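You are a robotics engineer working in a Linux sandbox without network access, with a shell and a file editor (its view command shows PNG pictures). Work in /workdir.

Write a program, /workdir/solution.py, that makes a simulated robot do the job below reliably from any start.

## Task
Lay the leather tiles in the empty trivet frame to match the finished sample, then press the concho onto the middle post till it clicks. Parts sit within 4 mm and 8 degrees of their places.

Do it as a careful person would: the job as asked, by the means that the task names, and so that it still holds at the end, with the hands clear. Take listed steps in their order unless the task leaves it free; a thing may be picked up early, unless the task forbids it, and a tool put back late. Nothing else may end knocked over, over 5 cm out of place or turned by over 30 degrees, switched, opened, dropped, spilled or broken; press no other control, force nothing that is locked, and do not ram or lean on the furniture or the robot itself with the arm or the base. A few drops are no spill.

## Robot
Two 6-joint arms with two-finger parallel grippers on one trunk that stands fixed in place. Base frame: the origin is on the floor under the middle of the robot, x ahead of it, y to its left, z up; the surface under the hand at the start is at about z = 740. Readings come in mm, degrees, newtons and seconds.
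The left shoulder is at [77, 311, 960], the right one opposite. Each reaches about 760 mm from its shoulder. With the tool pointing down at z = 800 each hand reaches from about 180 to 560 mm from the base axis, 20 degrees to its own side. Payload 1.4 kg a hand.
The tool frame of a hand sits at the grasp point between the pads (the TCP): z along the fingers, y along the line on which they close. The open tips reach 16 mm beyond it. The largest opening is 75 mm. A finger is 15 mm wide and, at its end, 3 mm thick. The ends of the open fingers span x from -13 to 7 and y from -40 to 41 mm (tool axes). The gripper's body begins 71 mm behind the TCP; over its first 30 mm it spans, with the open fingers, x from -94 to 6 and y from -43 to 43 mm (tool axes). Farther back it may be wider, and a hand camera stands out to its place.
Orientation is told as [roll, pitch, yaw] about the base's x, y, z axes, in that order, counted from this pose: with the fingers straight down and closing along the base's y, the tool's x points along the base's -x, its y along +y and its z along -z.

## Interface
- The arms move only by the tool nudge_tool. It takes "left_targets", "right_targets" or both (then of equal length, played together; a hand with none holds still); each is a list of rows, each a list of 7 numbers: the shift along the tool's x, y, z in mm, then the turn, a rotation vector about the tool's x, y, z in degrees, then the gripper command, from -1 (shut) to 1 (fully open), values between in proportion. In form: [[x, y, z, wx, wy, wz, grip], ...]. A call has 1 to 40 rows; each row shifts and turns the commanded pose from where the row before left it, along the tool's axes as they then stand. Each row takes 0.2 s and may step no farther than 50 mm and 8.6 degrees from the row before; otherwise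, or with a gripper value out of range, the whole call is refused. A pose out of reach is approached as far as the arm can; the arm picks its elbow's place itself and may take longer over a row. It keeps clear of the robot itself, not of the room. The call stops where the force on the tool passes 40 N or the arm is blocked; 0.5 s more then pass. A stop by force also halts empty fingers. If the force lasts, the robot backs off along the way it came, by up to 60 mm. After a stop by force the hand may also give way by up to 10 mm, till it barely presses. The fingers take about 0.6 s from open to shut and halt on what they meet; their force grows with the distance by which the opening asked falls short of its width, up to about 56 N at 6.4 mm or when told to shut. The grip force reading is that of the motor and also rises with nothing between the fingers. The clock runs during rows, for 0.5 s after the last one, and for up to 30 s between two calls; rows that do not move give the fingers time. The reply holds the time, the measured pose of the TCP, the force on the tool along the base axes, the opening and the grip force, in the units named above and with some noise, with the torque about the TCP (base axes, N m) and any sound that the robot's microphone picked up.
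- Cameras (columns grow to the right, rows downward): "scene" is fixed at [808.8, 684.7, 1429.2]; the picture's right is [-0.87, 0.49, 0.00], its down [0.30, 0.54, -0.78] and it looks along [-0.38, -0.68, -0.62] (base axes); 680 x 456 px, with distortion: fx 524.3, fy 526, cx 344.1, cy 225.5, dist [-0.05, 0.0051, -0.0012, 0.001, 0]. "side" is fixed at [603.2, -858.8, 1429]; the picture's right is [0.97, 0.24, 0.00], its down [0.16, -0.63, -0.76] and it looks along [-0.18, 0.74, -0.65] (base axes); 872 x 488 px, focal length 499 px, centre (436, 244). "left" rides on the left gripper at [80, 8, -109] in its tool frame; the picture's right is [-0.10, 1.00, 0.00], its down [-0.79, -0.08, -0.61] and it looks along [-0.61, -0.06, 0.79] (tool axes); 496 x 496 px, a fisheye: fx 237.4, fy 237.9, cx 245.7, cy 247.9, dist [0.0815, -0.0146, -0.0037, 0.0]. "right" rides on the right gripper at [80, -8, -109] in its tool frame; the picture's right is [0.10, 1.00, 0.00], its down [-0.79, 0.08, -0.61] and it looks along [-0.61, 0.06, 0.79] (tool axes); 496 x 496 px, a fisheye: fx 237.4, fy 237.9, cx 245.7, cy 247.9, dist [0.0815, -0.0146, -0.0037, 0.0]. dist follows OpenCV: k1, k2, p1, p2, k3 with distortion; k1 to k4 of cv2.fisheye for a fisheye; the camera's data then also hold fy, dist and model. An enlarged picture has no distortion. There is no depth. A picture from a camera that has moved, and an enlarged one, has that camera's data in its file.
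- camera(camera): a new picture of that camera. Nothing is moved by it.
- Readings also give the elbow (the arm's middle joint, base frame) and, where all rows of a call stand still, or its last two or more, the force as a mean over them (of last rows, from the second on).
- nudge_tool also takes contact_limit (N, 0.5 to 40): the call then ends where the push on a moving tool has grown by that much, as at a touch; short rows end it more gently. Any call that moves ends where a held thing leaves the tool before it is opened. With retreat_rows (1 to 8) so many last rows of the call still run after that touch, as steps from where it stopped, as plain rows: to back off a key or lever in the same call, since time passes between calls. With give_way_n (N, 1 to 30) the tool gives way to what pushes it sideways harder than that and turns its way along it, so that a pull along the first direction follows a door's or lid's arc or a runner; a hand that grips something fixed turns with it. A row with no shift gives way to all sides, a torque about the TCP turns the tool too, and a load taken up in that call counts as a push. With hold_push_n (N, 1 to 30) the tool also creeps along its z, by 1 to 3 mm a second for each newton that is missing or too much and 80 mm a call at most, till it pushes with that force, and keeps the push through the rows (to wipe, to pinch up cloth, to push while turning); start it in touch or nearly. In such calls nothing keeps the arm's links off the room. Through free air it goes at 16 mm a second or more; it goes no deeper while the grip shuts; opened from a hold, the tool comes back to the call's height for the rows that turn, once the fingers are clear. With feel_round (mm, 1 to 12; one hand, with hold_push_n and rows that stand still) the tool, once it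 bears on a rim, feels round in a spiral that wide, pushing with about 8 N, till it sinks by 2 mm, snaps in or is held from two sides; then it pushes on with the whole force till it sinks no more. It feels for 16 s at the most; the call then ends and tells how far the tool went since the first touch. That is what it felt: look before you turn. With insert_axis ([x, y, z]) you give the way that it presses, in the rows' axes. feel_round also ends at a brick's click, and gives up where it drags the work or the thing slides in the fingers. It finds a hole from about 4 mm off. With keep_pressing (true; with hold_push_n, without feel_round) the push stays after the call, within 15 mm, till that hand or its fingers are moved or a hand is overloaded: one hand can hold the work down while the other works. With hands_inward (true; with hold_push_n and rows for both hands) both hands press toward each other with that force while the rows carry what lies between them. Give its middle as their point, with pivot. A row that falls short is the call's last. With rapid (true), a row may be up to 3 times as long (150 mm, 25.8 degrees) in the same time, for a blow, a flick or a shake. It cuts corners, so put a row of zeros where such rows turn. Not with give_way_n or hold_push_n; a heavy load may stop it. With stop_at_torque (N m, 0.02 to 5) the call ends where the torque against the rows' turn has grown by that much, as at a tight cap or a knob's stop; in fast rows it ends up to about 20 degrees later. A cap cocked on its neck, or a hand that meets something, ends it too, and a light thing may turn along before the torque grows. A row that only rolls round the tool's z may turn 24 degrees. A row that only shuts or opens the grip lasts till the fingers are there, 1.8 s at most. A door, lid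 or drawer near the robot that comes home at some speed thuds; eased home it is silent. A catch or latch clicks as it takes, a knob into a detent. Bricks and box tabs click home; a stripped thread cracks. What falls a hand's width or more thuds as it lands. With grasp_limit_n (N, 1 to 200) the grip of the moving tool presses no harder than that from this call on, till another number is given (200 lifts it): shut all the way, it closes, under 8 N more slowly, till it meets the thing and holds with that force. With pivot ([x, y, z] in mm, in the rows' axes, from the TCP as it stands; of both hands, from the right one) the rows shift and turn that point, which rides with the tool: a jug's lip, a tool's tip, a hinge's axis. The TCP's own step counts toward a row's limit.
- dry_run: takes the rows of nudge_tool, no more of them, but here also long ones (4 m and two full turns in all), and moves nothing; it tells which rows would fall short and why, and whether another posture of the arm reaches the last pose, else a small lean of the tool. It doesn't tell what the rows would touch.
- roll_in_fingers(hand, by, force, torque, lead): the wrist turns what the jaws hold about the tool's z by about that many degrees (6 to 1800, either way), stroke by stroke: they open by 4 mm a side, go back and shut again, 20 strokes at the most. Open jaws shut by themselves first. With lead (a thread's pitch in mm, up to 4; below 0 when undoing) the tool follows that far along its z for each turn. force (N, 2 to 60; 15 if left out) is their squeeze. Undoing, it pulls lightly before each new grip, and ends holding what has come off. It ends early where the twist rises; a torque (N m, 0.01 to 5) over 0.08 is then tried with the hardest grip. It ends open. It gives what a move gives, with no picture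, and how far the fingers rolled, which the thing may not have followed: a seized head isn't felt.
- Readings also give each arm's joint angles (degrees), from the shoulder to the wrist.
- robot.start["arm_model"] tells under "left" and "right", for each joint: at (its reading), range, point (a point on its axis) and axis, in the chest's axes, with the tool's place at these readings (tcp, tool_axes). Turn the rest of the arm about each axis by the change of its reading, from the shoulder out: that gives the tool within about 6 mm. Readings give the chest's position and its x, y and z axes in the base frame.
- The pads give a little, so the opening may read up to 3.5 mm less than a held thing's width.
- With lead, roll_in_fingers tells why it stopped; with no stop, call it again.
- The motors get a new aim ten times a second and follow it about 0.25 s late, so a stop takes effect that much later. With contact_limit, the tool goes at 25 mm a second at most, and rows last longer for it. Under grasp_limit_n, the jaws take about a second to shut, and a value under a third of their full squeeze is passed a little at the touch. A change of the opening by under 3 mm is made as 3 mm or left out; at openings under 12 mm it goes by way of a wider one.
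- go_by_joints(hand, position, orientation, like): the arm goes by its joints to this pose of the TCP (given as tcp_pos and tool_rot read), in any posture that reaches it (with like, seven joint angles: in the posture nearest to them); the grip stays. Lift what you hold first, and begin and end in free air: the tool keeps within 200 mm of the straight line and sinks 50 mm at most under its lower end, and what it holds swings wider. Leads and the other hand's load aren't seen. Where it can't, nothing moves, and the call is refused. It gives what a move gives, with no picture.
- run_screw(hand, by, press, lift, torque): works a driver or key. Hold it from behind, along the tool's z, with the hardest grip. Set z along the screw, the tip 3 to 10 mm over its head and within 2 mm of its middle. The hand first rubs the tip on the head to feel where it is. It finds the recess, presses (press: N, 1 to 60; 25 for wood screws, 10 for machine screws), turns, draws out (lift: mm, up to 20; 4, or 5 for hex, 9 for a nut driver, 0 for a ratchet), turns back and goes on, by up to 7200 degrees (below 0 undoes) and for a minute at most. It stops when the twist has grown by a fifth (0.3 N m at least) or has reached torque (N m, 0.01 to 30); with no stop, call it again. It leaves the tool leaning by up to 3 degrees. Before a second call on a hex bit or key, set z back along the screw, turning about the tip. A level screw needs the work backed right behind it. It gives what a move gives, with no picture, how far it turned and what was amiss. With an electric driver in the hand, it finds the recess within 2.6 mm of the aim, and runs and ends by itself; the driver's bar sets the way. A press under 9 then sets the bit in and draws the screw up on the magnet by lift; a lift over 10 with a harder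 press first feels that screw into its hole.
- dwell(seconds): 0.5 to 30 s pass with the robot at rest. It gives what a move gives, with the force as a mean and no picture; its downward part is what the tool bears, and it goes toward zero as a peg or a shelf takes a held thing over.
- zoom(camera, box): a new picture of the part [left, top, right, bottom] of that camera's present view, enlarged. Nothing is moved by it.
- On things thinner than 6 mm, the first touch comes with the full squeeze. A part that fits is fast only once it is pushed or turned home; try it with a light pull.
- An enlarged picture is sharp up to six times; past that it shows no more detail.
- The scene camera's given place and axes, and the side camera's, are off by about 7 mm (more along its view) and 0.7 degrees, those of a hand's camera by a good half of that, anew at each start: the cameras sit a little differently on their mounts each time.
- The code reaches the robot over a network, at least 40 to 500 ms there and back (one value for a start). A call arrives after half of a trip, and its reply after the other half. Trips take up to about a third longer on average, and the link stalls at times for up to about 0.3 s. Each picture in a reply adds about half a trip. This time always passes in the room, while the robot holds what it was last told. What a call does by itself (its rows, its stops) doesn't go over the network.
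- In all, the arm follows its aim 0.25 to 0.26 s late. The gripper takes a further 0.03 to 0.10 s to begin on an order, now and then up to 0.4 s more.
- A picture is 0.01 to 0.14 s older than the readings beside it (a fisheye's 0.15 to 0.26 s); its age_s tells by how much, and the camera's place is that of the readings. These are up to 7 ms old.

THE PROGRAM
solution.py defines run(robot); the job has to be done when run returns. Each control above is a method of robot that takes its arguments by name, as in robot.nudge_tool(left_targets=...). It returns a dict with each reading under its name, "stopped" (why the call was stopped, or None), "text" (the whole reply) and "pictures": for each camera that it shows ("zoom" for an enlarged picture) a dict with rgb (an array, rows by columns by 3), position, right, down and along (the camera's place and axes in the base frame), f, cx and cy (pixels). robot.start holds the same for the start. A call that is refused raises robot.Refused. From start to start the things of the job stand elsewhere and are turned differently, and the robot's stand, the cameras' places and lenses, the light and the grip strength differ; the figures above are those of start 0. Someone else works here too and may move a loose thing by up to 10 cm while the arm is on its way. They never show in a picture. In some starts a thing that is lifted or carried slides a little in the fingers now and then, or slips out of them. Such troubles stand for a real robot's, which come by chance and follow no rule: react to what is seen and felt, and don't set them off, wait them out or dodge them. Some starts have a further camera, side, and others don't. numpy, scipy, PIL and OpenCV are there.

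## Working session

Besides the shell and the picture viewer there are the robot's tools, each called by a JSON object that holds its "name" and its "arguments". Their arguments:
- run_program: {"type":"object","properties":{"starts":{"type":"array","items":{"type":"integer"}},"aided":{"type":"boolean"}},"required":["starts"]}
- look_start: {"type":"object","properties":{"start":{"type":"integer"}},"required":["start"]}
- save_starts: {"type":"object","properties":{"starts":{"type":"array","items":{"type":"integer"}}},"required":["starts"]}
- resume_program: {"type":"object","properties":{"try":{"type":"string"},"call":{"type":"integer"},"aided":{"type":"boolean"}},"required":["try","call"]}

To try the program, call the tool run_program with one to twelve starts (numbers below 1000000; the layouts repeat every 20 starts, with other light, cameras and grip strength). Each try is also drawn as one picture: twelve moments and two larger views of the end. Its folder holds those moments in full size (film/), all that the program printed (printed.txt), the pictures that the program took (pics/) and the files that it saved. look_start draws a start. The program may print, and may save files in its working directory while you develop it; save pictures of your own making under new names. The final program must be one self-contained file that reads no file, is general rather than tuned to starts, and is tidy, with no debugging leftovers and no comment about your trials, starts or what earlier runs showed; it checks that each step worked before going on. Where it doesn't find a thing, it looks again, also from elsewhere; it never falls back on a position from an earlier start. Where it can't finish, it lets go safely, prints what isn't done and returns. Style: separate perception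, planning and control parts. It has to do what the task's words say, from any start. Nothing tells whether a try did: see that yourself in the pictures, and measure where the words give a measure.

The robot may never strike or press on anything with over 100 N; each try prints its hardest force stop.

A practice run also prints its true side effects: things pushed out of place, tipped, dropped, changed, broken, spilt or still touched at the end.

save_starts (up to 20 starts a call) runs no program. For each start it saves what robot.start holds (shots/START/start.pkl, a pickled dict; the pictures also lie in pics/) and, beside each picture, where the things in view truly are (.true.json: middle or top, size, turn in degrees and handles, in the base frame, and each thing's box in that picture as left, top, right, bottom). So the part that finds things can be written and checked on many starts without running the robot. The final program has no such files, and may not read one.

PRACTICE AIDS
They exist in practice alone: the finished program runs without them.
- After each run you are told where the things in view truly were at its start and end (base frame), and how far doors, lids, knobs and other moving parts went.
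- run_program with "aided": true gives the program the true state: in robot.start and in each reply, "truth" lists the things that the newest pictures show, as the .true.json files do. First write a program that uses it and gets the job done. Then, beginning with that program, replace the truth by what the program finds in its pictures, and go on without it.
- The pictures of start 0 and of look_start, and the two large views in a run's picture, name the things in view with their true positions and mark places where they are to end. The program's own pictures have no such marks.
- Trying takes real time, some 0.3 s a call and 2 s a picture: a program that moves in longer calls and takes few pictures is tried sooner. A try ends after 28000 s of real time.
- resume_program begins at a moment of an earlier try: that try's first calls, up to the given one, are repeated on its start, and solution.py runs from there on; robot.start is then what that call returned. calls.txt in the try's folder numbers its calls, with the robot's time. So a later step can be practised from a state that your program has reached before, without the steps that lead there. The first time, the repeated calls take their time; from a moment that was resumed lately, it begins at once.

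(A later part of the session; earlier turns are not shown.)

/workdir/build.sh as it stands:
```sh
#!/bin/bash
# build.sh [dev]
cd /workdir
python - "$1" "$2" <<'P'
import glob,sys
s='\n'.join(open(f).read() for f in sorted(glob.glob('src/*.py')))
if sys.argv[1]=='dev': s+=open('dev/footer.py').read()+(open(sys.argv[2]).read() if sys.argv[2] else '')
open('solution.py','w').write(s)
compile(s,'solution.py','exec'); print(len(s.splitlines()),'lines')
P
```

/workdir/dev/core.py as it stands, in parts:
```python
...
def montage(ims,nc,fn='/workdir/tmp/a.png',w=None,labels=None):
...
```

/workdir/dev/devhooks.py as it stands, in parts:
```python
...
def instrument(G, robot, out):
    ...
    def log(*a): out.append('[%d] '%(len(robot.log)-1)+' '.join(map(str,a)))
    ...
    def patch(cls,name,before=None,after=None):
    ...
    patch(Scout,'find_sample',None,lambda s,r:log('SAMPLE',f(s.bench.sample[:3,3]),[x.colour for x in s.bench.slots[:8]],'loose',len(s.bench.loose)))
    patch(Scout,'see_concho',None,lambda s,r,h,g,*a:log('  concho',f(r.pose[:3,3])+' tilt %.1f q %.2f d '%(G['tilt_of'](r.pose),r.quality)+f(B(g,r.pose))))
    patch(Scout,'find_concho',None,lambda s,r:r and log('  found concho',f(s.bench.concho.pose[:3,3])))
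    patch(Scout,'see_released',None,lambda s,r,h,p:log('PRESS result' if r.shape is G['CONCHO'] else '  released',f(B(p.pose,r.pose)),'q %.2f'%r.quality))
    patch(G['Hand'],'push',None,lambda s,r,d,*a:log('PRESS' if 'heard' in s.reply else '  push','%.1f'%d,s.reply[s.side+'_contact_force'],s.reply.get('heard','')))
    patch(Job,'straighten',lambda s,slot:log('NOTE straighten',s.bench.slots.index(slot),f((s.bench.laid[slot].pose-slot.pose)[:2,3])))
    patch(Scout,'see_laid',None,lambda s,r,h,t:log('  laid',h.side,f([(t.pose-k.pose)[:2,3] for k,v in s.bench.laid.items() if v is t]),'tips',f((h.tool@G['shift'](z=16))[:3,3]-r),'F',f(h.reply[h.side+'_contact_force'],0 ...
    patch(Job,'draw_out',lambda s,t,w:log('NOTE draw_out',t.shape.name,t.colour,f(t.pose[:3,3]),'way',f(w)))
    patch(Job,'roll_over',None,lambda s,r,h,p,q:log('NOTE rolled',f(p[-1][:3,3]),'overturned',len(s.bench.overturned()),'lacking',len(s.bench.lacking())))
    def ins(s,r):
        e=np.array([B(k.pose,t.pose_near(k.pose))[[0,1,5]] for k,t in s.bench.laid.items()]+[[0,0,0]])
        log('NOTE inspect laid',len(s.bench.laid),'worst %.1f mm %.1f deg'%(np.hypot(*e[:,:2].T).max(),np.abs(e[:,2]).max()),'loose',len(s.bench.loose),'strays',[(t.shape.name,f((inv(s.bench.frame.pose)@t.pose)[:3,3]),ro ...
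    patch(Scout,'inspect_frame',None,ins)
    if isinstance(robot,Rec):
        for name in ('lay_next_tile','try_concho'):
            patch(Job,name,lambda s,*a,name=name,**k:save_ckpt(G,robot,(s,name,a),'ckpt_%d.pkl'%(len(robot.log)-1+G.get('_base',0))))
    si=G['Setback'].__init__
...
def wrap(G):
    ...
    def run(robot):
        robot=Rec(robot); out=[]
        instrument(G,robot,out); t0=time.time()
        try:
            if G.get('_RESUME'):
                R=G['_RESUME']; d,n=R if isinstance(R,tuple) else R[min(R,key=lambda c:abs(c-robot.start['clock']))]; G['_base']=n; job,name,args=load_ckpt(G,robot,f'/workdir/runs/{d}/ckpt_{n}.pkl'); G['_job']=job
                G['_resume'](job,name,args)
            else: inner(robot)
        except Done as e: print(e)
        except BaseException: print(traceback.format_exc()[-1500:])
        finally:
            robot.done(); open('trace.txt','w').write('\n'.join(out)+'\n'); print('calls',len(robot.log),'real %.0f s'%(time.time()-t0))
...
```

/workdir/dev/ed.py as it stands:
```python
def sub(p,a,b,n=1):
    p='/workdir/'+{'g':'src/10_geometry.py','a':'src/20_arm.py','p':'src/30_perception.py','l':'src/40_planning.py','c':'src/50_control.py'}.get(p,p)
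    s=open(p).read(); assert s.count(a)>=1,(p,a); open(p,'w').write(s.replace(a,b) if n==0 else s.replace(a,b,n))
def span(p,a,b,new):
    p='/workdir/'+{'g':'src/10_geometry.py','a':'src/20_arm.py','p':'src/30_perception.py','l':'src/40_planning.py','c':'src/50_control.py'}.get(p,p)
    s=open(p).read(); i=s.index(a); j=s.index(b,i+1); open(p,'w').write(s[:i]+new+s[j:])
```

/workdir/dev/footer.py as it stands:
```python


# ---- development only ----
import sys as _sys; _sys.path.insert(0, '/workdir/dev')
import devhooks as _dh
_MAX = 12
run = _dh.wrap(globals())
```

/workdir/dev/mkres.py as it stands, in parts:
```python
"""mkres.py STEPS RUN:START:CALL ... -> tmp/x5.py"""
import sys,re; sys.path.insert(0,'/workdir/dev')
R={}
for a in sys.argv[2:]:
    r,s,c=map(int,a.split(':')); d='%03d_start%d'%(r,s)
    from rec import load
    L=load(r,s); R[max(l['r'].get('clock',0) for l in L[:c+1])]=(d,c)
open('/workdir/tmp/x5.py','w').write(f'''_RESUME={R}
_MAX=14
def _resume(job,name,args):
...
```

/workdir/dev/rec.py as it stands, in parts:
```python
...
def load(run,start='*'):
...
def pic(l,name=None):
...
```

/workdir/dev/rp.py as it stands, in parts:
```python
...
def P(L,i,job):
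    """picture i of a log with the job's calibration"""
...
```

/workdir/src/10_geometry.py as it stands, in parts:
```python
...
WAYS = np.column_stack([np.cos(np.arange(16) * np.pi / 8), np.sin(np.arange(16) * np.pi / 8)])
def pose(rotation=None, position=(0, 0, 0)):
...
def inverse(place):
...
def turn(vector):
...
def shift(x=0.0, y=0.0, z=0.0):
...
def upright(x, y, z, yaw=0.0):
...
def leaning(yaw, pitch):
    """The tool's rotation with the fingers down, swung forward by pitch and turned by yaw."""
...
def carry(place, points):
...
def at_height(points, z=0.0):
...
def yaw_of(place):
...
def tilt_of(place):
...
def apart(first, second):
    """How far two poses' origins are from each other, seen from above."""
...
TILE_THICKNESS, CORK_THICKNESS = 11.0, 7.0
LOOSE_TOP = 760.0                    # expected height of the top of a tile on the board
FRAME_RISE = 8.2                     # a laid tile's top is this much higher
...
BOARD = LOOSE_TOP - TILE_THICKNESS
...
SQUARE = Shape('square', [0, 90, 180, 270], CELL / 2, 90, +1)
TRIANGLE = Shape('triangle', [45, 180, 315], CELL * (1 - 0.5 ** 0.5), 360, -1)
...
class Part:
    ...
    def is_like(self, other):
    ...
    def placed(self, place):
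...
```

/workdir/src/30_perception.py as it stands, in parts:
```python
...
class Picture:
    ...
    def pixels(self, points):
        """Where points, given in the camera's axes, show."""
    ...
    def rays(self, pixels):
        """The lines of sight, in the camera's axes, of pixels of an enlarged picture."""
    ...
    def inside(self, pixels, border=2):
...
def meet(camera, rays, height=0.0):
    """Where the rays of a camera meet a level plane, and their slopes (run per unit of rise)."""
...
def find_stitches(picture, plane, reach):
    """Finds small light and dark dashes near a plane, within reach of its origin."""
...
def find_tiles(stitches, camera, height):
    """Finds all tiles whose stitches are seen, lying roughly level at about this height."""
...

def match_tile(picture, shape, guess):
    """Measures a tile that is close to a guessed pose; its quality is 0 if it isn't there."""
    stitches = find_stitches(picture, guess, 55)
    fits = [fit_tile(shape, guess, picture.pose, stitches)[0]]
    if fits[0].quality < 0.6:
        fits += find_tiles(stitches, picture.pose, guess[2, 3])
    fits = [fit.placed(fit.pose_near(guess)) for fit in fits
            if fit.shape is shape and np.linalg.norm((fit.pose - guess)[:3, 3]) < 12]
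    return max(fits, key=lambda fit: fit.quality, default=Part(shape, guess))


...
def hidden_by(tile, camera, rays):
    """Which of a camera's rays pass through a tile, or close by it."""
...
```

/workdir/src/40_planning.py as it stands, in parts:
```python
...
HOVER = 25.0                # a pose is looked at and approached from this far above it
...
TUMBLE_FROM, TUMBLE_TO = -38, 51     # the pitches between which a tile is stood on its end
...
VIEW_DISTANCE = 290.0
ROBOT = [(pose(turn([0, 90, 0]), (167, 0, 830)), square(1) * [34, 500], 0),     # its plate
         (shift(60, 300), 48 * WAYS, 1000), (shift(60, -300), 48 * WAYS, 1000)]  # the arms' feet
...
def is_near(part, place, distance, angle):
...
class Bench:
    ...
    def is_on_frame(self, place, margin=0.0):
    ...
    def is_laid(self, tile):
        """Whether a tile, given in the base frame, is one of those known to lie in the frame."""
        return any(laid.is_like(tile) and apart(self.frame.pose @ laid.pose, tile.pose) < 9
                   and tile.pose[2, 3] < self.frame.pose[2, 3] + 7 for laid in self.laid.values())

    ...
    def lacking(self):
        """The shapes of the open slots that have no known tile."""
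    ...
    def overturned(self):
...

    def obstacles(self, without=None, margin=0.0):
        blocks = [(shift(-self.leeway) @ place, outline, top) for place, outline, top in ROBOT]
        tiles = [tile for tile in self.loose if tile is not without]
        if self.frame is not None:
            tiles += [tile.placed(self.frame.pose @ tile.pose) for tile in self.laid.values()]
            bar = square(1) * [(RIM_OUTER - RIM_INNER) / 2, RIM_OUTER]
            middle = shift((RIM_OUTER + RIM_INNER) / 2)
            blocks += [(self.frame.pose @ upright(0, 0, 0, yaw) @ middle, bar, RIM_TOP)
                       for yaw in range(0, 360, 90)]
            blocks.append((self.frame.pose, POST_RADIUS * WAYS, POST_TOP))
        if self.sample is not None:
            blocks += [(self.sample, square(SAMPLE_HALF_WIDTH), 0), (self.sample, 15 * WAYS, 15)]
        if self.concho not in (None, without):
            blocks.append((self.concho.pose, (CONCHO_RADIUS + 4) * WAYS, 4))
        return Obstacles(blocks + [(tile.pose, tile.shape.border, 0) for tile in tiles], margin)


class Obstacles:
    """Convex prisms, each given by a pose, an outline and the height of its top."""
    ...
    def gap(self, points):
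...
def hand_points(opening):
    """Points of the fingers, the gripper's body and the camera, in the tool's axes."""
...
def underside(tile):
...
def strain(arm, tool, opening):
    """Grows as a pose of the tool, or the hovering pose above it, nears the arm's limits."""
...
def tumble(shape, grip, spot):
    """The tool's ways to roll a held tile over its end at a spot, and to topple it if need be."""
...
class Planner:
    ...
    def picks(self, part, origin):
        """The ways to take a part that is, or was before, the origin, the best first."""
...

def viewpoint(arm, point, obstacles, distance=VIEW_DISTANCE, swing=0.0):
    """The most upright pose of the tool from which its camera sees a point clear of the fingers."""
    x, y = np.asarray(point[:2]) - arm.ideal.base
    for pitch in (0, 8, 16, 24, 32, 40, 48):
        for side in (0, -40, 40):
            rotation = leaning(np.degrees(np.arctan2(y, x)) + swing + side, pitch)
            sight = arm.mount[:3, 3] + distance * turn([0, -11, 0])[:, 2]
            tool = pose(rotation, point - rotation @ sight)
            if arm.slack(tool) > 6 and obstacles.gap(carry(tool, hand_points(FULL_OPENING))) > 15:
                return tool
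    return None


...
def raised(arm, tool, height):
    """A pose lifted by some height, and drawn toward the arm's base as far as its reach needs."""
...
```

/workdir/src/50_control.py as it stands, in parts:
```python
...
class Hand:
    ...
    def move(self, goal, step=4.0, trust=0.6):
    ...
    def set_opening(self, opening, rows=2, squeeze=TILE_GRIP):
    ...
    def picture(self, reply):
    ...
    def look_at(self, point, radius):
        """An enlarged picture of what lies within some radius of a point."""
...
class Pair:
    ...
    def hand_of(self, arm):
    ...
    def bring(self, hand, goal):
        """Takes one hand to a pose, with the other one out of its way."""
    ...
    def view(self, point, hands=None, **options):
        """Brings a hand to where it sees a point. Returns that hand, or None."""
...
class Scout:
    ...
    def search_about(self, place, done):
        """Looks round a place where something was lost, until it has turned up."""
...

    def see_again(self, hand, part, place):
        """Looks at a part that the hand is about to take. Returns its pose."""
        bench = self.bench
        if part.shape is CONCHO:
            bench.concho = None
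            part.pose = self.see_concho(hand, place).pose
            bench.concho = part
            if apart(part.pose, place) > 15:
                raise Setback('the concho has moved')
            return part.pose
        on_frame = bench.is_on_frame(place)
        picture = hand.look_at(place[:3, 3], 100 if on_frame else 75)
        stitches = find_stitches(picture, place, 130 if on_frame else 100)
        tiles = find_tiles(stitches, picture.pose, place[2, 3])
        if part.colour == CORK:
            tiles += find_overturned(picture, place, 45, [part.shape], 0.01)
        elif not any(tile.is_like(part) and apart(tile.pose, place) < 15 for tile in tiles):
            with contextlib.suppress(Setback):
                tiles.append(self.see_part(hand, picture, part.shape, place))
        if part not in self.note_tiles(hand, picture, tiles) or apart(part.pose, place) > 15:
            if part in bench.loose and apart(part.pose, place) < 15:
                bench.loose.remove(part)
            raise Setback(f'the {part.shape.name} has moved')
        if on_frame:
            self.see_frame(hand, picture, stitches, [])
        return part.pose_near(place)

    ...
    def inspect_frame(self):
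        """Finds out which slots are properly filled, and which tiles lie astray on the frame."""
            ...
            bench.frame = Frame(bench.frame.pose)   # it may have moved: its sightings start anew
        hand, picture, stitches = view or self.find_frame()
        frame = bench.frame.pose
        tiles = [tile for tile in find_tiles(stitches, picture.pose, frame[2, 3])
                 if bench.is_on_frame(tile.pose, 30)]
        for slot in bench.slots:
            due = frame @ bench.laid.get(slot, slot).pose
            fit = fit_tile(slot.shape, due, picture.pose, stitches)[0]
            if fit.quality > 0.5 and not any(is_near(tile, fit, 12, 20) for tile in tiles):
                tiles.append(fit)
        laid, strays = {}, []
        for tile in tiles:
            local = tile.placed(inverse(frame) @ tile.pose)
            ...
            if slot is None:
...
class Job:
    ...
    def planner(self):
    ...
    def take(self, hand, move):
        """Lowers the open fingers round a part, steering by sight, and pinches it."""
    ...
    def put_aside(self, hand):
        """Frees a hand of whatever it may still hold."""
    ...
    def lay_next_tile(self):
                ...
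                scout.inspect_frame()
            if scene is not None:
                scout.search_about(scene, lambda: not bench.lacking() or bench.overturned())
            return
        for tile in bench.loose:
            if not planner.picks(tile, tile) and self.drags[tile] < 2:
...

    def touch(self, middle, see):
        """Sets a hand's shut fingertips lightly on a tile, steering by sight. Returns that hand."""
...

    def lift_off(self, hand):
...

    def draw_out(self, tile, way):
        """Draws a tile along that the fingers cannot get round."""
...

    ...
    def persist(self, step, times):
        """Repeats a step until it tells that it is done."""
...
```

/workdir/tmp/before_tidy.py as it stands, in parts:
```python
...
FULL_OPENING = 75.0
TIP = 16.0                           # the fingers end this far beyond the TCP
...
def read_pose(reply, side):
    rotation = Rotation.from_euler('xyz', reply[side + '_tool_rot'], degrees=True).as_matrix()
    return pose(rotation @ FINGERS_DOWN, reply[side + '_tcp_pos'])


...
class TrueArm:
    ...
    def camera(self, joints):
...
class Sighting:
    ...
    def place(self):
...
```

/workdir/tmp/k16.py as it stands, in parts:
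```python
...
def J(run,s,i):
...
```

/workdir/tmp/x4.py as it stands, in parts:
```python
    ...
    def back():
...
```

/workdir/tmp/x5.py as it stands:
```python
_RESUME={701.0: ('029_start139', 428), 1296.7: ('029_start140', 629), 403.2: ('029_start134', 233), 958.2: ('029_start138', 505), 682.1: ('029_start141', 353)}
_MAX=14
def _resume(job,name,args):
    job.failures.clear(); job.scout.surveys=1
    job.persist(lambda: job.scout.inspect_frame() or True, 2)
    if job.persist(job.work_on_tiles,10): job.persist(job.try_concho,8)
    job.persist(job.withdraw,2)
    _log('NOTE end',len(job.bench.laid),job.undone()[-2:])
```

```bash
cd /workdir && python - <<'E'
import sys; sys.path.insert(0,'dev')
from ed import *
sub('c','''            if fit.quality > 0.5 and not any(is_near(tile, fit, 12, 20) for tile in tiles):
                tiles.append(fit)
''','''            rivals = [tile for tile in tiles if is_near(tile, fit, 12, 20)]
            if fit.quality > max([0.5] + [tile.quality for tile in rivals]):
                tiles = [tile for tile in tiles if tile not in rivals] + [fit]
''')
sub('p','''def match_tile(''','''def find_standing(picture, point):
    """Finds tiles that stand on edge near a point, with their faces toward the camera."""
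    facing = yaw_of(picture.pose @ pose(turn([0, 90, 0])))
    tiles = []
    for side in (0, -40, 40):
        plane = upright(*point, facing + side) @ pose(turn([0, 90, 0]))
        stitches = find_stitches(picture, plane, 130)
        tiles += [tile.placed(plane @ tile.pose)
                  for tile in find_tiles(stitches, inverse(plane) @ picture.pose, 0)]
    return tiles


def match_tile(''')
E
./build.sh dev; cat > tmp/k17.py <<'E'
from k16 import *
import time
def low(t): return carry(t.pose,at_height(t.shape.outline))[:,2].min()
def show(run,s,idx,tgt):
    L=load(run,s)
    for i in idx:
        if L[i]['name']!='zoom': continue
        job=J(run,s,max(i,100)); p=P(L,i,job); pt=meet(p.pose,p.rays(np.array([p.rgb.shape[1::-1]])/2),765)[0][0]
        if tgt is not None:
            if not p.inside(p.pixels(carry(inverse(p.pose),tgt))): continue
            v=p.pose[:3,3]-tgt; info='az %.0f el %.0f off %.0f'%(np.degrees(np.arctan2(v[1],v[0])),np.degrees(np.arctan2(v[2],np.hypot(*v[:2]))),np.hypot(*(pt-tgt)[:2]))
        else: info=''
        t0=time.time(); T=find_standing(p,pt)
        print(i,info,'%.1fs'%(time.time()-t0),[(t.shape.name[0],*t.pose[:3,3].round().astype(int).tolist(),'t%.0f'%tilt_of(t.pose),'lo%.0f'%low(t),'%.2f'%t.quality) for t in T if tilt_of(t.pose)>50])
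if __name__=='__main__':
    show(42,151,[*range(103,118),*range(247,262),*range(380,520)],np.array([343,314,764.]))
E
cd tmp && python k17.py | tr -d "'" | cut -c1-210
```

```text
2216 lines
108 az -89 el 84 off 37 0.3s []
110 az 157 el 73 off 71 0.3s []
116 az -129 el 67 off 111 0.3s []
250 az -165 el 48 off 7 0.2s [(d, 337, 316, 764, t90, lo749, 0.93)]
251 az -165 el 48 off 2 0.2s [(d, 337, 316, 764, t90, lo749, 0.90)]
254 az -177 el 79 off 31 0.3s []
256 az 156 el 63 off 130 0.3s []
258 az 68 el 76 off 92 0.3s []
260 az -71 el 75 off 86 0.3s []
451 az 119 el 72 off 91 0.3s []
453 az 161 el 56 off 179 0.3s []
455 az -163 el 55 off 168 0.3s []
457 az -128 el 75 off 68 0.3s []
```

```bash
cd /workdir && python - <<'E'
import sys; sys.path.insert(0,'dev')
from ed import *
sub('l','''def viewpoint(arm, point, obstacles, distance=VIEW_DISTANCE, swing=0.0):
    """The most upright pose of the tool from which its camera sees a point clear of the fingers."""
''','''def viewpoint(arm, point, obstacles, distance=VIEW_DISTANCE, swing=0.0, slant=(0, 0)):
    """The most upright pose of the tool from which its camera sees a point clear of the fingers.

    The view can be swung about the vertical, and slanted about the base's x and y.
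    """
''')
sub('l','''            rotation = leaning(np.degrees(np.arctan2(y, x)) + swing + side, pitch)
''','''            yaw = np.degrees(np.arctan2(y, x)) + swing + side
            rotation = turn([*slant, 0]) @ leaning(yaw, pitch)
''')
E
./build.sh dev; cat > tmp/k18.py <<'E'
from k16 import *
job=J(42,151,200); O=job.bench.obstacles()
for dist,sl in ((290,40),(220,40),(220,50),(190,45)):
  print(dist,sl)
  for y in (0,200,400):
    row=[]
    for x in (240,330,420,510,600):
        pt=np.array([x,y,764.]); V=[]
        for w in WAYS[::2]:
            for a in job.pair.arms:
                t=viewpoint(a,pt,O,dist,0,sl*w)
                if t is not None:
                    v=(t@a.mount)[:3,3]-pt; V.append(v/np.linalg.norm(v)); break
        c=(np.array(V)[:,:2]@WAYS.T).max(0); row.append('%d %.2f %2d'%(len(V),c.min(),(c<0.4).sum()))
    print(y,' | '.join(row))
E
cd tmp; python k18.py
```

```text
2220 lines
290 40
0 8 -0.23  6 | 8 -0.32  7 | 8 -0.06  3 | 7 -0.05  4 | 7 -0.40  5
200 7 0.11  5 | 8 -0.08  6 | 8 -0.24  6 | 8 -0.35  6 | 7 -0.39  6
400 6 0.04  5 | 8 -0.08  6 | 8 -0.24  6 | 8 -0.35  6 | 6 -0.53  7
220 40
0 5 -0.12 10 | 7 -0.14  4 | 8 0.06  3 | 7 -0.05  4 | 5 -0.16  3
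200 5 0.17  5 | 8 0.03  5 | 8 -0.13  6 | 8 -0.35  5 | 6 -0.53  7
400 6 0.31  3 | 8 0.03  5 | 8 -0.13  6 | 8 -0.35  6 | 6 -0.53  7
220 50
0 5 -0.12 10 | 5 0.29  1 | 8 0.02  3 | 7 -0.16  3 | 3 -0.72  9
200 5 0.19  4 | 6 0.05  5 | 8 -0.14  5 | 6 -0.44  6 | 5 -0.49  6
400 5 0.19  4 | 7 0.05  5 | 8 -0.14  5 | 6 -0.31  6 | 5 -0.56  6
190 45
0 5 -0.08  9 | 7 -0.15  5 | 8 -0.02  3 | 7 -0.05  3 | 3 -0.62  7
200 5 0.17  5 | 7 0.11  3 | 8 -0.16  6 | 7 -0.22  5 | 5 -0.49  7
400 5 0.17  4 | 7 0.11  3 | 8 -0.08  6 | 7 -0.31  5 | 5 -0.56  7
```

```bash
cd /workdir && python - <<'E'
import sys; sys.path.insert(0,'dev')
from ed import *
sub('l','swing=0.0, slant=(0, 0)):','swing=0.0, squint=0.0):')
sub('l','The view can be swung about the vertical, and slanted about the base\'s x and y.','The tool can be swung about the vertical, and the camera can squint to one side.')
sub('l','''            yaw = np.degrees(np.arctan2(y, x)) + swing + side
            rotation = turn([*slant, 0]) @ leaning(yaw, pitch)
''','''            rotation = leaning(np.degrees(np.arctan2(y, x)) + swing + side, pitch)
''')
sub('l','turn([0, -11, 0])[:, 2]','turn([squint, -11, 0])[:, 2]')
E
./build.sh dev; cat > tmp/k18.py <<'E'
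from k16 import *
job=J(42,151,200); O=job.bench.obstacles()
for dist,sq,sw in ((250,35,(-90,-30,30,90)),(230,35,(-90,0,90))):
  print(dist,sq,sw)
  for y in (0,200,400):
    row=[]
    for x in (240,330,420,510,600):
        pt=np.array([x,y,764.]); V=[]
        for s,q in itertools.product(sw,(sq,-sq)):
            for a in job.pair.arms:
                t=viewpoint(a,pt,O,dist,s,q)
                if t is not None:
                    v=(t@a.mount)[:3,3]-pt; V.append(v/np.linalg.norm(v)); break
        c=(np.array(V)[:,:2]@WAYS.T).max(0); row.append('%d %.2f %2d'%(len(V),c.min(),(c<0.4).sum()))
    print(y,' | '.join(row))
E
cd tmp; python k18.py
```

```text
2219 lines
250 35 (-90, -30, 30, 90)
0 8 0.18  3 | 8 0.42  0 | 8 0.06  2 | 6 -0.48  8 | 6 -0.55  8
200 7 0.36  2 | 8 0.52  0 | 8 0.25  2 | 8 0.14  2 | 6 -0.48  8
400 6 0.36  2 | 7 0.52  0 | 8 0.44  0 | 8 0.17  2 | 6 -0.48  8
230 35 (-90, 0, 90)
0 6 0.31  2 | 6 0.26  1 | 6 0.06  2 | 4 -0.52 10 | 4 -0.55 10
200 5 0.15  3 | 6 0.44  0 | 6 0.34  1 | 6 0.17  2 | 4 -0.53 10
400 4 0.24  2 | 5 0.44  0 | 6 0.34  1 | 6 0.20  2 | 4 -0.53 10
```

```bash
cd /workdir && python - <<'E'
import sys; sys.path.insert(0,'dev')
from ed import *
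span('p','def find_standing(','def match_tile(','''def find_standing(picture, point):
    """Finds tiles that stand on edge near a point, with their faces toward the camera."""
    x, y = picture.pose[:2, 3] - point[:2]
    tiles = []
    for side in (0, -40, 40):
        plane = upright(*point, np.degrees(np.arctan2(y, x)) + side) @ pose(turn([0, 90, 0]))
        stitches = find_stitches(picture, plane, 150)
        tiles += [tile.placed(plane @ tile.pose)
                  for tile in find_tiles(stitches, inverse(plane) @ picture.pose, 0)]
    return [tile for tile in tiles if abs(tilt_of(tile.pose) - 90) < 12]


''')
sub('c','''    def see_again(self''','''    def find_on_edge(self, place):
        """Looks at a place from all sides for a lacking tile that stands on edge there."""
        bench, point = self.bench, np.array([*place[:2, 3], LOOSE_TOP])
        for swing, squint in itertools.product((-90, -30, 30, 90), (35, -35)):
            hand = self.pair.view(point, distance=250, swing=swing, squint=squint)
            for tile in find_standing(hand.look_at(point, 110), point) if hand else ():
                rise = underside(tile)[:, 2].min() - BOARD
                highest = 4 + (FRAME_RISE + TILE_THICKNESS) * bench.is_on_frame(tile.pose)
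                if tile.shape in bench.lacking() and -4 < rise < highest:
                    return tile
        return None

    def see_again(self''')
sub('c','''            if scene is not None:
                scout.search_about(scene, lambda: not bench.lacking() or bench.overturned())
            return
''','''            if scene is not None:
                self.retrieve(scene)
            return
''')
sub('c','''    def touch(self, middle, see):''','''    def retrieve(self, scene):
        """Looks for a tile that got lost at some place, and lays it flat if it stands on edge."""
        bench, scout = self.bench, self.scout

        def found():
            return not bench.lacking() or bench.overturned()

        scout.search_about(scene, found)
        tile = None if found() else scout.find_on_edge(scene)
        if tile is not None:
            self.topple(tile)
            if bench.is_on_frame(tile.pose, 50):
                scout.inspect_frame()
            scout.search_about(tile.pose, found)

    def touch(self, middle, see):''')
sub('c','''    def draw_out(self''','''    def topple(self, tile):
        """Pushes a tile that stands on edge onto its back."""
        front = tile.pose[:3, 2] * [1, 1, 0]
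        point = tile.pose[:3, 3] + 28 * front + [0, 0, 10]
        hand = self.touch(point, lambda _: point)
        hand.move(shift(*-50 * front) @ hand.tool, trust=0)
        self.lift_off(hand)

    def draw_out(self''')
sub('dev/devhooks.py','''    patch(Job,'roll_over',''','''    patch(Job,'topple',lambda s,t:log('NOTE topple',t.shape.name,f(t.pose[:3,3]),'n',f(t.pose[:3,2],2),'q %.2f'%t.quality))
    patch(Scout,'find_on_edge',lambda s,p:log('NOTE on_edge?',f(p[:3,3])))
    patch(Job,'retrieve',None,lambda s,r,p:log('NOTE retrieved' if not s.bench.lacking() else 'NOTE still lacking',len(s.bench.overturned())))
    patch(Job,'roll_over',''')
E
./build.sh dev; cat > tmp/k19.py <<'E'
from k16 import *
from multiprocessing import Pool
def f(a):
    run,s=a; L=load(run,s); out=[]; n=0
    job=J(run,s,150)
    for i in range(20,len(L)):
        if L[i]['name']!='zoom' or i%3: continue
        p=P(L,i,job); pt=meet(p.pose,p.rays(np.array([p.rgb.shape[1::-1]])/2),760)[0][0]; n+=1
        for t in find_standing(p,pt):
            rise=underside(t)[:,2].min()-BOARD
            if -6<rise<25: out.append((i,t.shape.name[0],*t.pose[:3,3].round().astype(int).tolist(),'t%.0f r%.0f q%.2f'%(tilt_of(t.pose),rise,t.quality),int(job.bench.is_on_frame(t.pose))))
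    return s,n,out
if __name__=='__main__':
    for r in Pool(2).map(f,[(42,148),(42,155),(41,147),(42,157)]): print(str(r).replace("'","")[:700])
    for s in (151,156,173):
        L=load(42,s); T=open('/workdir/runs/042_start%d/trace.txt'%s).read()
        for m in re.finditer(r'\[(\d+)\] SETBACK the (\w+) hand stopped',T):
            i=int(m[1]); p=np.array(L[i]['r'][m[2]+'_tcp_pos']); old=[t['centre'] for l in L[:i-1] for t in l['r'].get('truth',[])]
            new=[t['centre'] for l in L[i+3:i+12] for t in l['r'].get('truth',[]) if min(np.hypot(*(np.array(old)-t['centre'])[:,:2].T))>5]
            print(s,i,p.round(),new[-1:] and (np.array(new[-1])-p)[:2].round())
E
cd tmp; python k19.py
```

```text
2254 lines
(148, 101, [(309, s, 441, 74, 774, t88 r1 q0.67, 1), (432, t, 496, -141, 776, t87 r12 q0.84, 0), (432, t, 498, -140, 778, t82 r-3 q0.77, 0)])
(155, 94, [])
(147, 156, [(270, d, 361, -65, 776, t84 r9 q0.67, 1), (276, d, 362, -64, 776, t84 r9 q0.70, 1), (498, t, 262, 230, 780, t95 r15 q0.84, 0), (516, t, 323, -97, 776, t80 r-0 q0.81, 1), (795, s, 593, -149, 797, t87 r24 q0.67, 0), (1017, s, 593, -150, 798, t86 r24 q0.64, 0)])
(157, 87, [(435, t, 416, -218, 781, t86 r16 q0.84, 0), (468, t, 383, -331, 785, t93 r19 q0.81, 0), (486, t, 358, 103, 778, t85 r2 q0.87, 1), (525, t, 523, 387, 792, t87 r24 q0.84, 0)])
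151 102 [401. 281. 832.] [-47.  34.]
151 210 [390. 113. 832.] [-6. 28.]
151 328 [ 436. -185.  821.] [  8. -54.]
156 268 [ 284. -345.  826.] []
156 575 [ 495. -229.  808.] [ 12. -47.]
156 620 [477. 131. 809.] []
173 478 [382. 106. 810.] [-1. 48.]
```

```bash
cd /workdir && python - <<'E'
import sys; sys.path.insert(0,'dev')
from ed import *
span('c','    def find_on_edge(','    def see_again(','''    def find_on_edge(self, place):
        """Looks at a place from all sides for a lacking tile that stands on edge there."""
        point = np.array([*place[:2, 3], LOOSE_TOP])
        for swing, squint in itertools.product((-90, -30, 30, 90), (35, -35)):
            hand = self.pair.view(point, distance=250, swing=swing, squint=squint)
            if hand is not None:
                picture = hand.look_at(point, 110)
                for tile in find_standing(picture, point):
                    if self.bench.may_stand(tile, picture.pose):
                        return tile
        return None

''')
sub('p','return [tile for tile in tiles if abs(tilt_of(tile.pose) - 90) < 12]','return [tile for tile in tiles if abs(tilt_of(tile.pose) - 90) < 15 and tile.quality > 0.7]')
sub('l','''    def obstacles(self, without=None, margin=0.0):
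        blocks = [(shift(-self.leeway) @ place, outline, top) for place, outline, top in ROBOT]
        tiles = [tile for tile in self.loose if tile is not without]
        if self.frame is not None:
            tiles += [tile.placed(self.frame.pose @ tile.pose) for tile in self.laid.values()]
''','''    def tiles(self):
        """All known tiles, in the base frame."""
        return self.loose + [tile.placed(self.frame.pose @ tile.pose) for tile in self.laid.values()]

    def may_stand(self, tile, camera):
        """Whether what a camera takes for a tile on edge is lacking, supported, and no other tile."""
        rise = underside(tile)[:, 2].min() - BOARD
        highest = 4 + (FRAME_RISE + TILE_THICKNESS) * self.is_on_frame(tile.pose)
        ray = carry(inverse(camera), [tile.pose[:3, 3]])
        return (tile.shape in self.lacking() and -4 < rise < highest and not any(
            other.is_like(tile) and hidden_by(other, camera, ray)[0] for other in self.tiles()))

    def obstacles(self, without=None, margin=0.0):
        blocks = [(shift(-self.leeway) @ place, outline, top) for place, outline, top in ROBOT]
        blocks += [(tile.pose, tile.shape.border, 0) for tile in self.tiles() if tile is not without]
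        if self.frame is not None:
''')
sub('l','return Obstacles(blocks + [(tile.pose, tile.shape.border, 0) for tile in tiles], margin)','return Obstacles(blocks, margin)')
sub('l','''        return any(laid.is_like(tile) and apart(self.frame.pose''','''        return any(laid.is_like(tile) and apart(self.frame.pose''')
E
ls runs/042_start151/ckpt_* runs/041_start147/ckpt_4* | tr '\n' ' ' | sed 's/runs.0.._start//g' | cut -c1-400; cat > tmp/x6.py <<'E'
# stands tiles on edge on purpose, then lets the job retrieve them
_MAX=30
def _stand(job,tile,yaw):
    pl=job.planner(); b=job.bench; O=pl.obstacles(tile); best=(np.inf,)
    spots=[upright(x,y,BOARD,yaw) for x in range(280,540,40) for y in range(-400,401,40) if O.gap(np.array([[x,y,BOARD-9]]))>50]
    _r=np.random.RandomState(yaw%360); _r.shuffle(spots)
    for m in [m for m in pl.picks(tile,tile) if m.grip.pitch==TUMBLE_FROM][:3]:
        for sp in spots:
            w=tumble(tile.shape,m.grip,sp)[0]
            if strain(m.arm,w[1],75)<np.inf and O.gap(carry(w[1],hand_points(75)))>5: best=(0,m,w); break
        if len(best)>1: break
    if len(best)==1: return None
    _,m,w=best; h=job.pair.hand_of(m.arm); job.take(h,m)
    job.pair.bring(h,shift(z=HOVER)@w[0]); h.move(w[0]); h.move(shift(z=2)@w[1],step=2,trust=0); h.held=None
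    h.set_opening(FULL_OPENING,rows=4); h.move(raised(h.arm,h.tool,50),step=6)
    return shift(*_r.uniform(-40,40,2))@w[1]@shift(z=TIP)
def _resume(job,name,args):
    if 'NATURAL' in _MODE:
        pass
    job.failures=[]; b=job.bench
    for k,yaw in enumerate(_YAWS):
        shape=(SQUARE,TRIANGLE,SQUARE)[k%3]
        try:
            for t in [t for t in b.loose if t.shape is shape]:
                sc=_stand(job,t,yaw)
                if sc is not None: break
            else: _log('NOTE cannot',yaw); continue
            _log('NOTE stood',shape.name,yaw,sc[:2,3].round()); job.retrieve(sc)
            if b.lacking(): _log('NOTE FAILED'); break
        except job.troubles as e:
            for h in job.pair.hands: job.put_aside(h)
    job.persist(job.withdraw,2)
_MODE=''; _YAWS=[0,30,-40,60,-70,90,-20,45,-100]
E
```

```text
147/ckpt_410.pkl 147/ckpt_437.pkl 147/ckpt_462.pkl 147/ckpt_490.pkl 151/ckpt_116.pkl 151/ckpt_147.pkl 151/ckpt_201.pkl 151/ckpt_218.pkl 151/ckpt_247.pkl 151/ckpt_262.pkl 151/ckpt_292.pkl 151/ckpt_318.pkl 151/ckpt_342.pkl 151/ckpt_367.pkl 151/ckpt_404.pkl 151/ckpt_435.pkl 151/ckpt_505.pkl 151/ckpt_573.pkl 151/ckpt_641.pkl 151/ckpt_709.pkl 151/ckpt_777.pkl 151/ckpt_845.pkl 151/ckpt_913.pkl 151/ckpt_
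```

```bash
cd /workdir && ls runs/042_start151/ckpt_9?.pkl runs/042_start148/ckpt_9?.pkl runs/042_start158/ckpt_9?.pkl && python dev/mkres.py 3 42:151:93 && python - <<'E'
import sys,glob,re; sys.path.insert(0,'/workdir/dev')
from rec import load
R={}
for r,s,c in ((42,151,93),(41,147,490),(42,148,None),(42,158,None)):
    d='%03d_start%d'%(r,s); c=c or min(int(re.findall(r'\d+',f)[-1]) for f in glob.glob(f'/workdir/runs/{d}/ckpt_*'))
    R[max(l['r'].get('clock',0) for l in load(r,s)[:c+1])]=(d,c)
print(R)
x=open('/workdir/tmp/x6.py').read().replace("""    if 'NATURAL' in _MODE:
        pass
""","""    if _base==490: job.retrieve(job.bench.frame.pose@shift(-20,-45))
    if _base==490 or _tag=='042_start151':
        job.persist(job.work_on_tiles,3); job.persist(job.withdraw,2); return
""")
open('/workdir/tmp/x6.py','w').write(x+f'_RESUME={R}\n')
E
sed -i "s/G\['_base'\]=n;/G['_base']=n; G['_tag']=d;/" dev/devhooks.py; ./build.sh dev tmp/x6.py
```

```text
runs/042_start148/ckpt_93.pkl
runs/042_start151/ckpt_93.pkl
runs/042_start158/ckpt_93.pkl
{190.0: ('042_start151', 93)}
{190.0: ('042_start151', 93), 837.8: ('041_start147', 490), 180.5: ('042_start148', 93), 150.9: ('042_start158', 93)}
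2300 lines
```

{"name": "resume_program", "arguments": {"try": "042_start151", "call": 93, "aided": true}}

```text
start 151: the program ran to its end; ended at 313 s after 60 calls; force stops 0; side effects: none; picture: runs/043_start151/film.png
truly, at the start (base frame, mm): leather diamond tile middle [548.0, 156.0, 754.0], turned -76.0 degrees; leather diamond tile middle [446.0, -282.0, 754.0], turned -127.0 degrees; leather diamond tile middle [368.0, -223.0, 754.0], turned 111.0 degrees; leather diamond tile middle [381.0, 331.0, 754.0], turned -72.0 degrees; leather diamond tile middle [283.0, 394.0, 754.0], turned 39.0 degrees; leather diamond tile middle [460.0, -173.0, 754.0], turned 178.0 degrees; leather diamond tile middle [559.0, 300.0, 754.0], turned 88.0 degrees; leather diamond tile middle [281.0, -309.0, 754.0], turned 130.0 degrees; leather triangle tile middle [468.0, 370.0, 754.0], turned 129.0 degrees; leather triangle tile middle [470.0, 178.0, 754.0], turned 78.0 degrees; leather triangle tile middle [472.0, -389.0, 754.0], turned -109.0 degrees; leather triangle tile middle [561.0, -346.0, 754.0], turned 168.0 degrees; leather square tile middle [474.0, 265.0, 754.0], turned -29.0 degrees; leather square tile middle [258.0, 146.0, 754.0], turned -76.0 degrees; leather square tile middle [215.0, -190.0, 754.0], turned -45.0 degrees; leather square tile middle [354.0, -397.0, 754.0], turned 1.0 degrees
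truly, at the end (base frame, mm): leather diamond tile middle [548.0, 156.0, 754.0], turned -76.0 degrees; leather diamond tile middle [446.0, -282.0, 754.0], turned -127.0 degrees; leather diamond tile middle [368.0, -223.0, 754.0], turned 111.0 degrees; leather diamond tile middle [392.0, 33.0, 762.0], turned -113.0 degrees; leather diamond tile middle [413.0, 11.0, 762.0], turned 23.0 degrees; leather diamond tile middle [460.0, -173.0, 754.0], turned 178.0 degrees; leather diamond tile middle [559.0, 300.0, 754.0], turned 88.0 degrees; leather diamond tile middle [281.0, -309.0, 754.0], turned 130.0 degrees; leather triangle tile middle [468.0, 370.0, 754.0], turned 129.0 degrees; leather triangle tile middle [470.0, 178.0, 754.0], turned 78.0 degrees; leather triangle tile middle [472.0, -389.0, 754.0], turned -109.0 degrees; leather triangle tile middle [561.0, -346.0, 754.0], turned 168.0 degrees; leather square tile middle [474.0, 265.0, 754.0], turned -29.0 degrees; leather square tile middle [258.0, 146.0, 754.0], turned -76.0 degrees; leather square tile middle [215.0, -190.0, 754.0], turned -45.0 degrees; leather square tile middle [354.0, -397.0, 754.0], turned 1.0 degrees
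calls 61 real 61 s
```

{"name": "resume_program", "arguments": {"try": "041_start147", "call": 490, "aided": true}}

```text
start 147: the program ran to its end; ended at 1294 s after 199 calls; force stops 0; side effects: none; picture: runs/044_start147/film.png
truly, at the start (base frame, mm): leather diamond tile middle [447.0, 280.0, 754.0], turned 2.0 degrees; leather diamond tile middle [513.0, -456.0, 754.0], turned 33.0 degrees; leather diamond tile middle [439.0, -380.0, 754.0], turned -8.0 degrees; leather diamond tile middle [480.0, 79.0, 754.0], turned -176.0 degrees; leather diamond tile middle [296.0, 279.0, 754.0], turned -25.0 degrees; leather diamond tile middle [470.0, -290.0, 754.0], turned -83.0 degrees; leather diamond tile middle [560.0, 69.0, 754.0], turned 93.0 degrees; leather diamond tile middle [215.0, -405.0, 754.0], turned -84.0 degrees; leather triangle tile middle [260.0, 206.0, 754.0], turned -171.0 degrees; leather triangle tile middle [422.0, 206.0, 754.0], turned 42.0 degrees; leather triangle tile middle [397.0, -254.0, 754.0], turned 133.0 degrees; leather triangle tile middle [387.0, -493.0, 754.0], turned 7.0 degrees; leather square tile middle [546.0, 245.0, 754.0], turned 147.0 degrees; leather square tile middle [325.0, 71.0, 754.0], turned -98.0 degrees; leather square tile middle [215.0, -290.0, 754.0], turned -45.0 degrees; leather square tile middle [290.0, -454.0, 754.0], turned -145.0 degrees
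truly, at the end (base frame, mm): leather diamond tile middle [358.0, -67.0, 762.0], turned -68.0 degrees; leather diamond tile middle [359.0, -143.0, 762.0], turned 67.0 degrees; leather diamond tile middle [414.0, -89.0, 762.0], turned 23.0 degrees; leather diamond tile middle [337.0, -89.0, 762.0], turned 157.0 degrees; leather diamond tile middle [338.0, -121.0, 762.0], turned 22.0 degrees; leather diamond tile middle [389.0, -67.0, 762.0], turned 67.0 degrees; leather diamond tile middle [390.0, -144.0, 762.0], turned 112.0 degrees; leather diamond tile middle [413.0, -120.0, 762.0], turned 157.0 degrees; leather triangle tile middle [313.0, -105.0, 762.0], turned 180.0 degrees; leather triangle tile middle [375.0, -43.0, 762.0], turned 91.0 degrees; leather triangle tile middle [366.0, -173.0, 772.0], turned -134.0 degrees; leather triangle tile middle [437.0, -105.0, 762.0], turned 0.0 degrees; leather square tile middle [321.0, -51.0, 762.0], turned 45.0 degrees; leather square tile middle [429.0, -158.0, 762.0], turned -135.0 degrees; leather square tile middle [320.0, -159.0, 762.0], turned 45.0 degrees; leather square tile middle [429.0, -51.0, 762.0], turned 45.0 degrees
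calls 200 real 333 s
```

{"name": "resume_program", "arguments": {"try": "042_start148", "call": 93, "aided": true}}

```text
start 148: the program ran to its end; ended at 403 s after 87 calls; force stops 0; side effects: none; picture: runs/045_start148/film.png
truly, at the start (base frame, mm): leather diamond tile middle [378.0, 201.0, 754.0], turned -24.0 degrees; leather diamond tile middle [374.0, -103.0, 754.0], turned -75.0 degrees; leather diamond tile middle [592.0, -314.0, 754.0], turned 87.0 degrees; leather diamond tile middle [424.0, 312.0, 754.0], turned 95.0 degrees; leather diamond tile middle [338.0, 429.0, 754.0], turned 149.0 degrees; leather diamond tile middle [282.0, -25.0, 754.0], turned -84.0 degrees; leather diamond tile middle [477.0, 210.0, 754.0], turned -147.0 degrees; leather diamond tile middle [265.0, -255.0, 754.0], turned -84.0 degrees; leather triangle tile middle [481.0, 406.0, 754.0], turned -2.0 degrees; leather triangle tile middle [580.0, 195.0, 754.0], turned 3.0 degrees; leather triangle tile middle [499.0, -116.0, 754.0], turned -30.0 degrees; leather triangle tile middle [493.0, -336.0, 754.0], turned -51.0 degrees; leather square tile middle [572.0, 337.0, 754.0], turned -136.0 degrees; leather square tile middle [265.0, 230.0, 754.0], turned -46.0 degrees; leather square tile middle [265.0, -140.0, 754.0], turned -45.0 degrees; leather square tile middle [431.0, -216.0, 754.0], turned -32.0 degrees
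truly, at the end (base frame, mm): leather diamond tile middle [378.0, 201.0, 754.0], turned -24.0 degrees; leather diamond tile middle [374.0, -103.0, 754.0], turned -75.0 degrees; leather diamond tile middle [592.0, -314.0, 754.0], turned 87.0 degrees; leather diamond tile middle [424.0, 312.0, 754.0], turned 95.0 degrees; leather diamond tile middle [338.0, 429.0, 754.0], turned 149.0 degrees; leather diamond tile middle [282.0, -25.0, 754.0], turned -84.0 degrees; leather diamond tile middle [477.0, 210.0, 754.0], turned -147.0 degrees; leather diamond tile middle [265.0, -255.0, 754.0], turned -84.0 degrees; leather triangle tile middle [481.0, 406.0, 754.0], turned -2.0 degrees; leather triangle tile middle [333.0, 388.0, 760.0], turned -60.0 degrees; leather triangle tile middle [499.0, -116.0, 754.0], turned -30.0 degrees; leather triangle tile middle [487.0, -339.0, 754.0], turned -53.0 degrees; leather square tile middle [571.0, 337.0, 754.0], turned -136.0 degrees; leather square tile middle [265.0, 230.0, 754.0], turned -74.0 degrees; leather square tile middle [265.0, -140.0, 754.0], turned -45.0 degrees; leather square tile middle [330.0, -414.0, 762.0], turned 51.0 degrees
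calls 88 real 91 s
```

```bash
cd /workdir && for d in runs/04[345]_*; do echo $d; grep -E "TAKE|SETBACK|NOTE" $d/trace.txt | grep -v "pitch -38" | cut -c1-100; done
```

```text
runs/043_start151
[0] TAKE left diamond red 279 395 760 pitch 0 slot 0 cost 3
[9] SETBACK the left hand stopped: stopped in row 13 (left hand): the held thing left the tool; the 
[15] NOTE retrieved 0
[15] TAKE left diamond red 342 339 760 pitch 30 slot 0 cost 32
[36] TAKE left diamond teal 377 333 760 pitch 0 slot 1 cost 7
runs/044_start147
[10] NOTE on_edge? 367.2 -150.4 768.4
[26] NOTE still lacking 0
[26] TAKE left triangle  267 208 760 pitch 10 slot 14 cost 9
[128] NOTE survey 0 -4.0 3.6 5.5 0.2 -0.8 0.1 -0.2 0.6 0.1 -3.8 -1.7 -2.2 0.6 -0.3 0.0 | 4.0 -3.6 5.
[130] NOTE inspect laid 15 worst 1.7 mm 0.5 deg loose 0 strays []
[196] NOTE survey 0 -4.0 3.6 5.5 0.2 -0.8 0.1 -0.2 0.6 0.1 -3.8 -1.7 -2.2 0.6 -0.3 0.0 | 4.0 -3.6 5.
[198] NOTE inspect laid 15 worst 1.7 mm 0.6 deg loose 0 strays []
runs/045_start148
[9] SETBACK the left hand fell short
[32] NOTE stood triangle 30 [309. 348.]
[42] NOTE retrieved 0
[60] NOTE stood square -40 [ 349. -415.]
[70] NOTE on_edge? 349.4 -414.6 767.9
[86] NOTE still lacking 0
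[86] NOTE FAILED
```

```bash
cd /workdir && python - <<'E'
import sys; sys.path.insert(0,'/workdir/dev')
from rp import *
ims=[];lab=[]
for r,s,a,b in ((44,147,11,26),(45,148,71,86)):
    L=load(r,s)
    for i in range(a,b+1):
        if L[i]['name']=='zoom': ims.append(pic(L[i])['rgb']); lab.append(f'{s}:{i}')
montage(ims,4,w=330,labels=lab)
E
```

```text
(no output)
```

View /workdir/tmp/a.png

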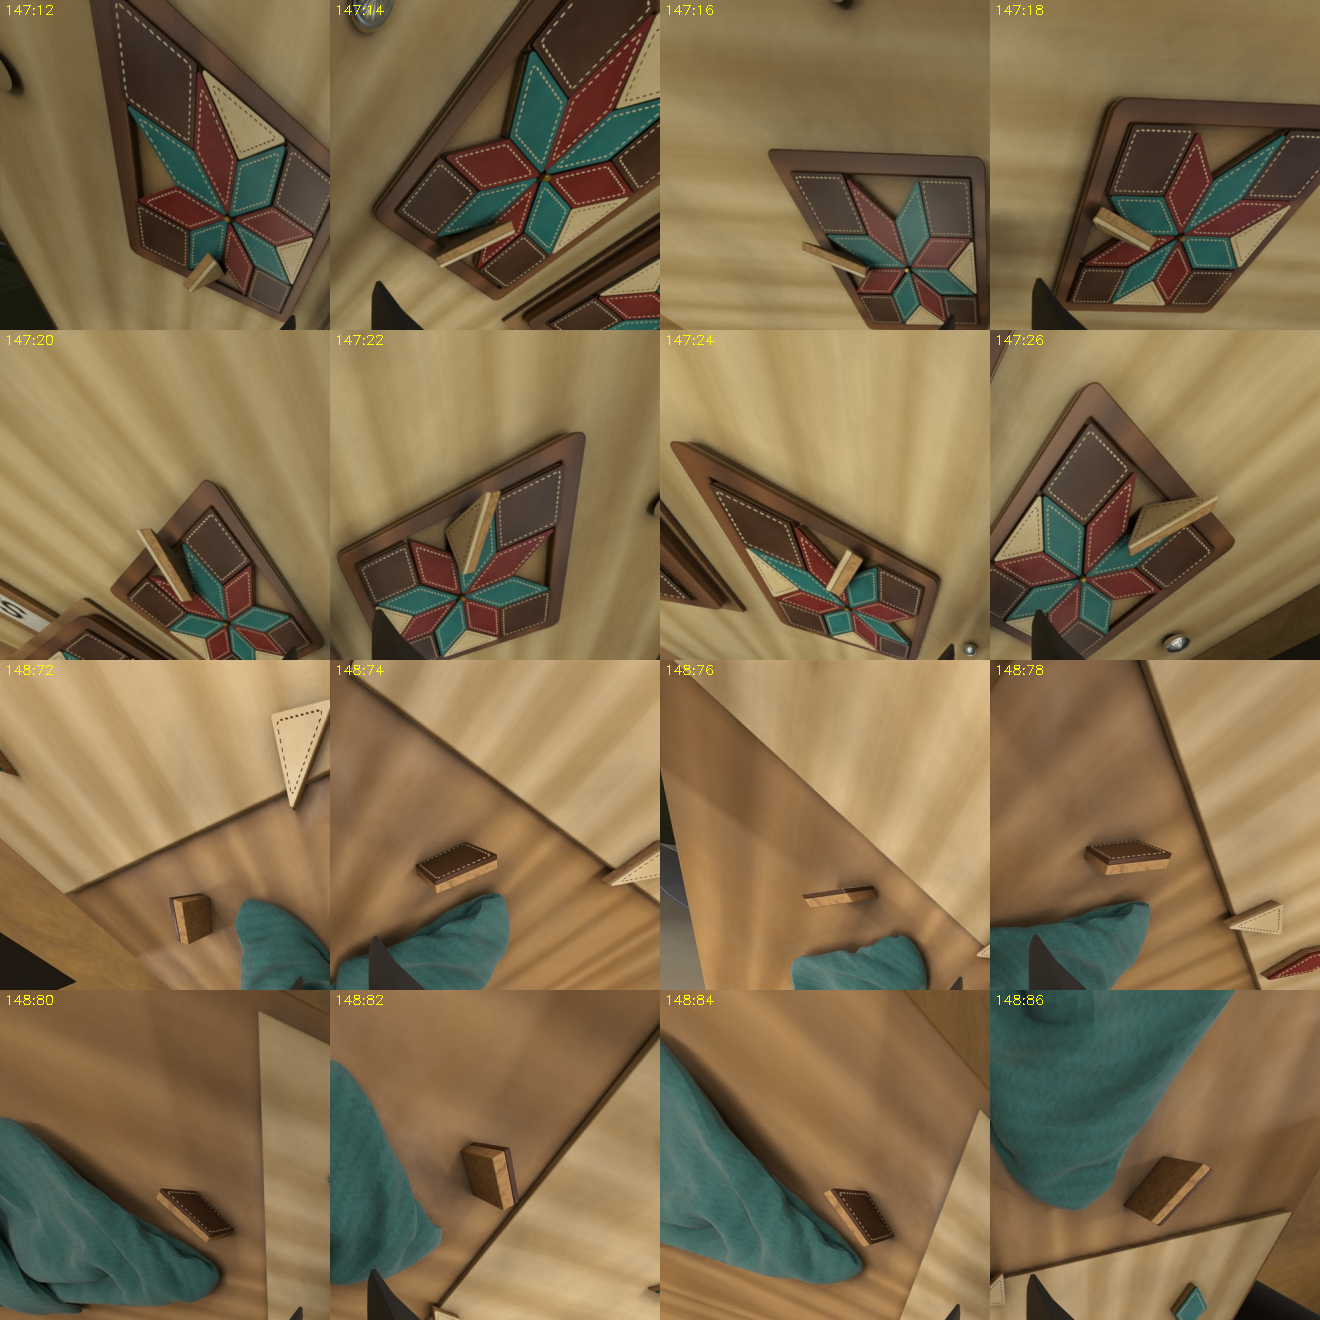

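```bash
cd /workdir && ./build.sh dev && cat > tmp/k20.py <<'E'
from k16 import *
def cand(p,pt):
    x,y=p.pose[:2,3]-pt[:2]; out=[]
    for side in (0,-40,40):
        plane=upright(*pt,np.degrees(np.arctan2(y,x))+side)@pose(turn([0,90,0])); st=find_stitches(p,plane,150)
        out+=[(side,t.placed(plane@t.pose)) for t in find_tiles(st,inverse(plane)@p.pose,0)]
    return out
for r,s,r0,c,idx,pt in ((44,147,41,490,(22,26),(367,-150,760)),(45,148,42,93,(74,78,80,84),(349,-415,760))):
    L=load(r,s); job=J(r0,s,c); pt=np.array(pt,float)
    for i in idx:
        p=P(L,i,job); v=p.pose[:3,3]-pt
        print(i,'el %.0f'%np.degrees(np.arctan2(v[2],np.hypot(*v[:2]))),str([(sd,t.shape.name[0],*t.pose[:3,3].round().astype(int).tolist(),'t%.0f r%.0f q%.2f'%(tilt_of(t.pose),underside(t)[:,2].min()-BOARD,t.quality)) for sd,t in cand(p,pt) if tilt_of(t.pose)>40]).replace("'",""))
E
cd tmp; python k20.py
```

```text
2265 lines
22 el 53 []
26 el 53 [(0, t, 413, -155, 821, t104 r46 q0.97)]
74 el 53 [(-40, s, 324, -416, 761, t90 r-10 q1.00)]
78 el 53 []
80 el 54 []
84 el 53 [(0, s, 325, -414, 762, t90 r-9 q1.00)]
```

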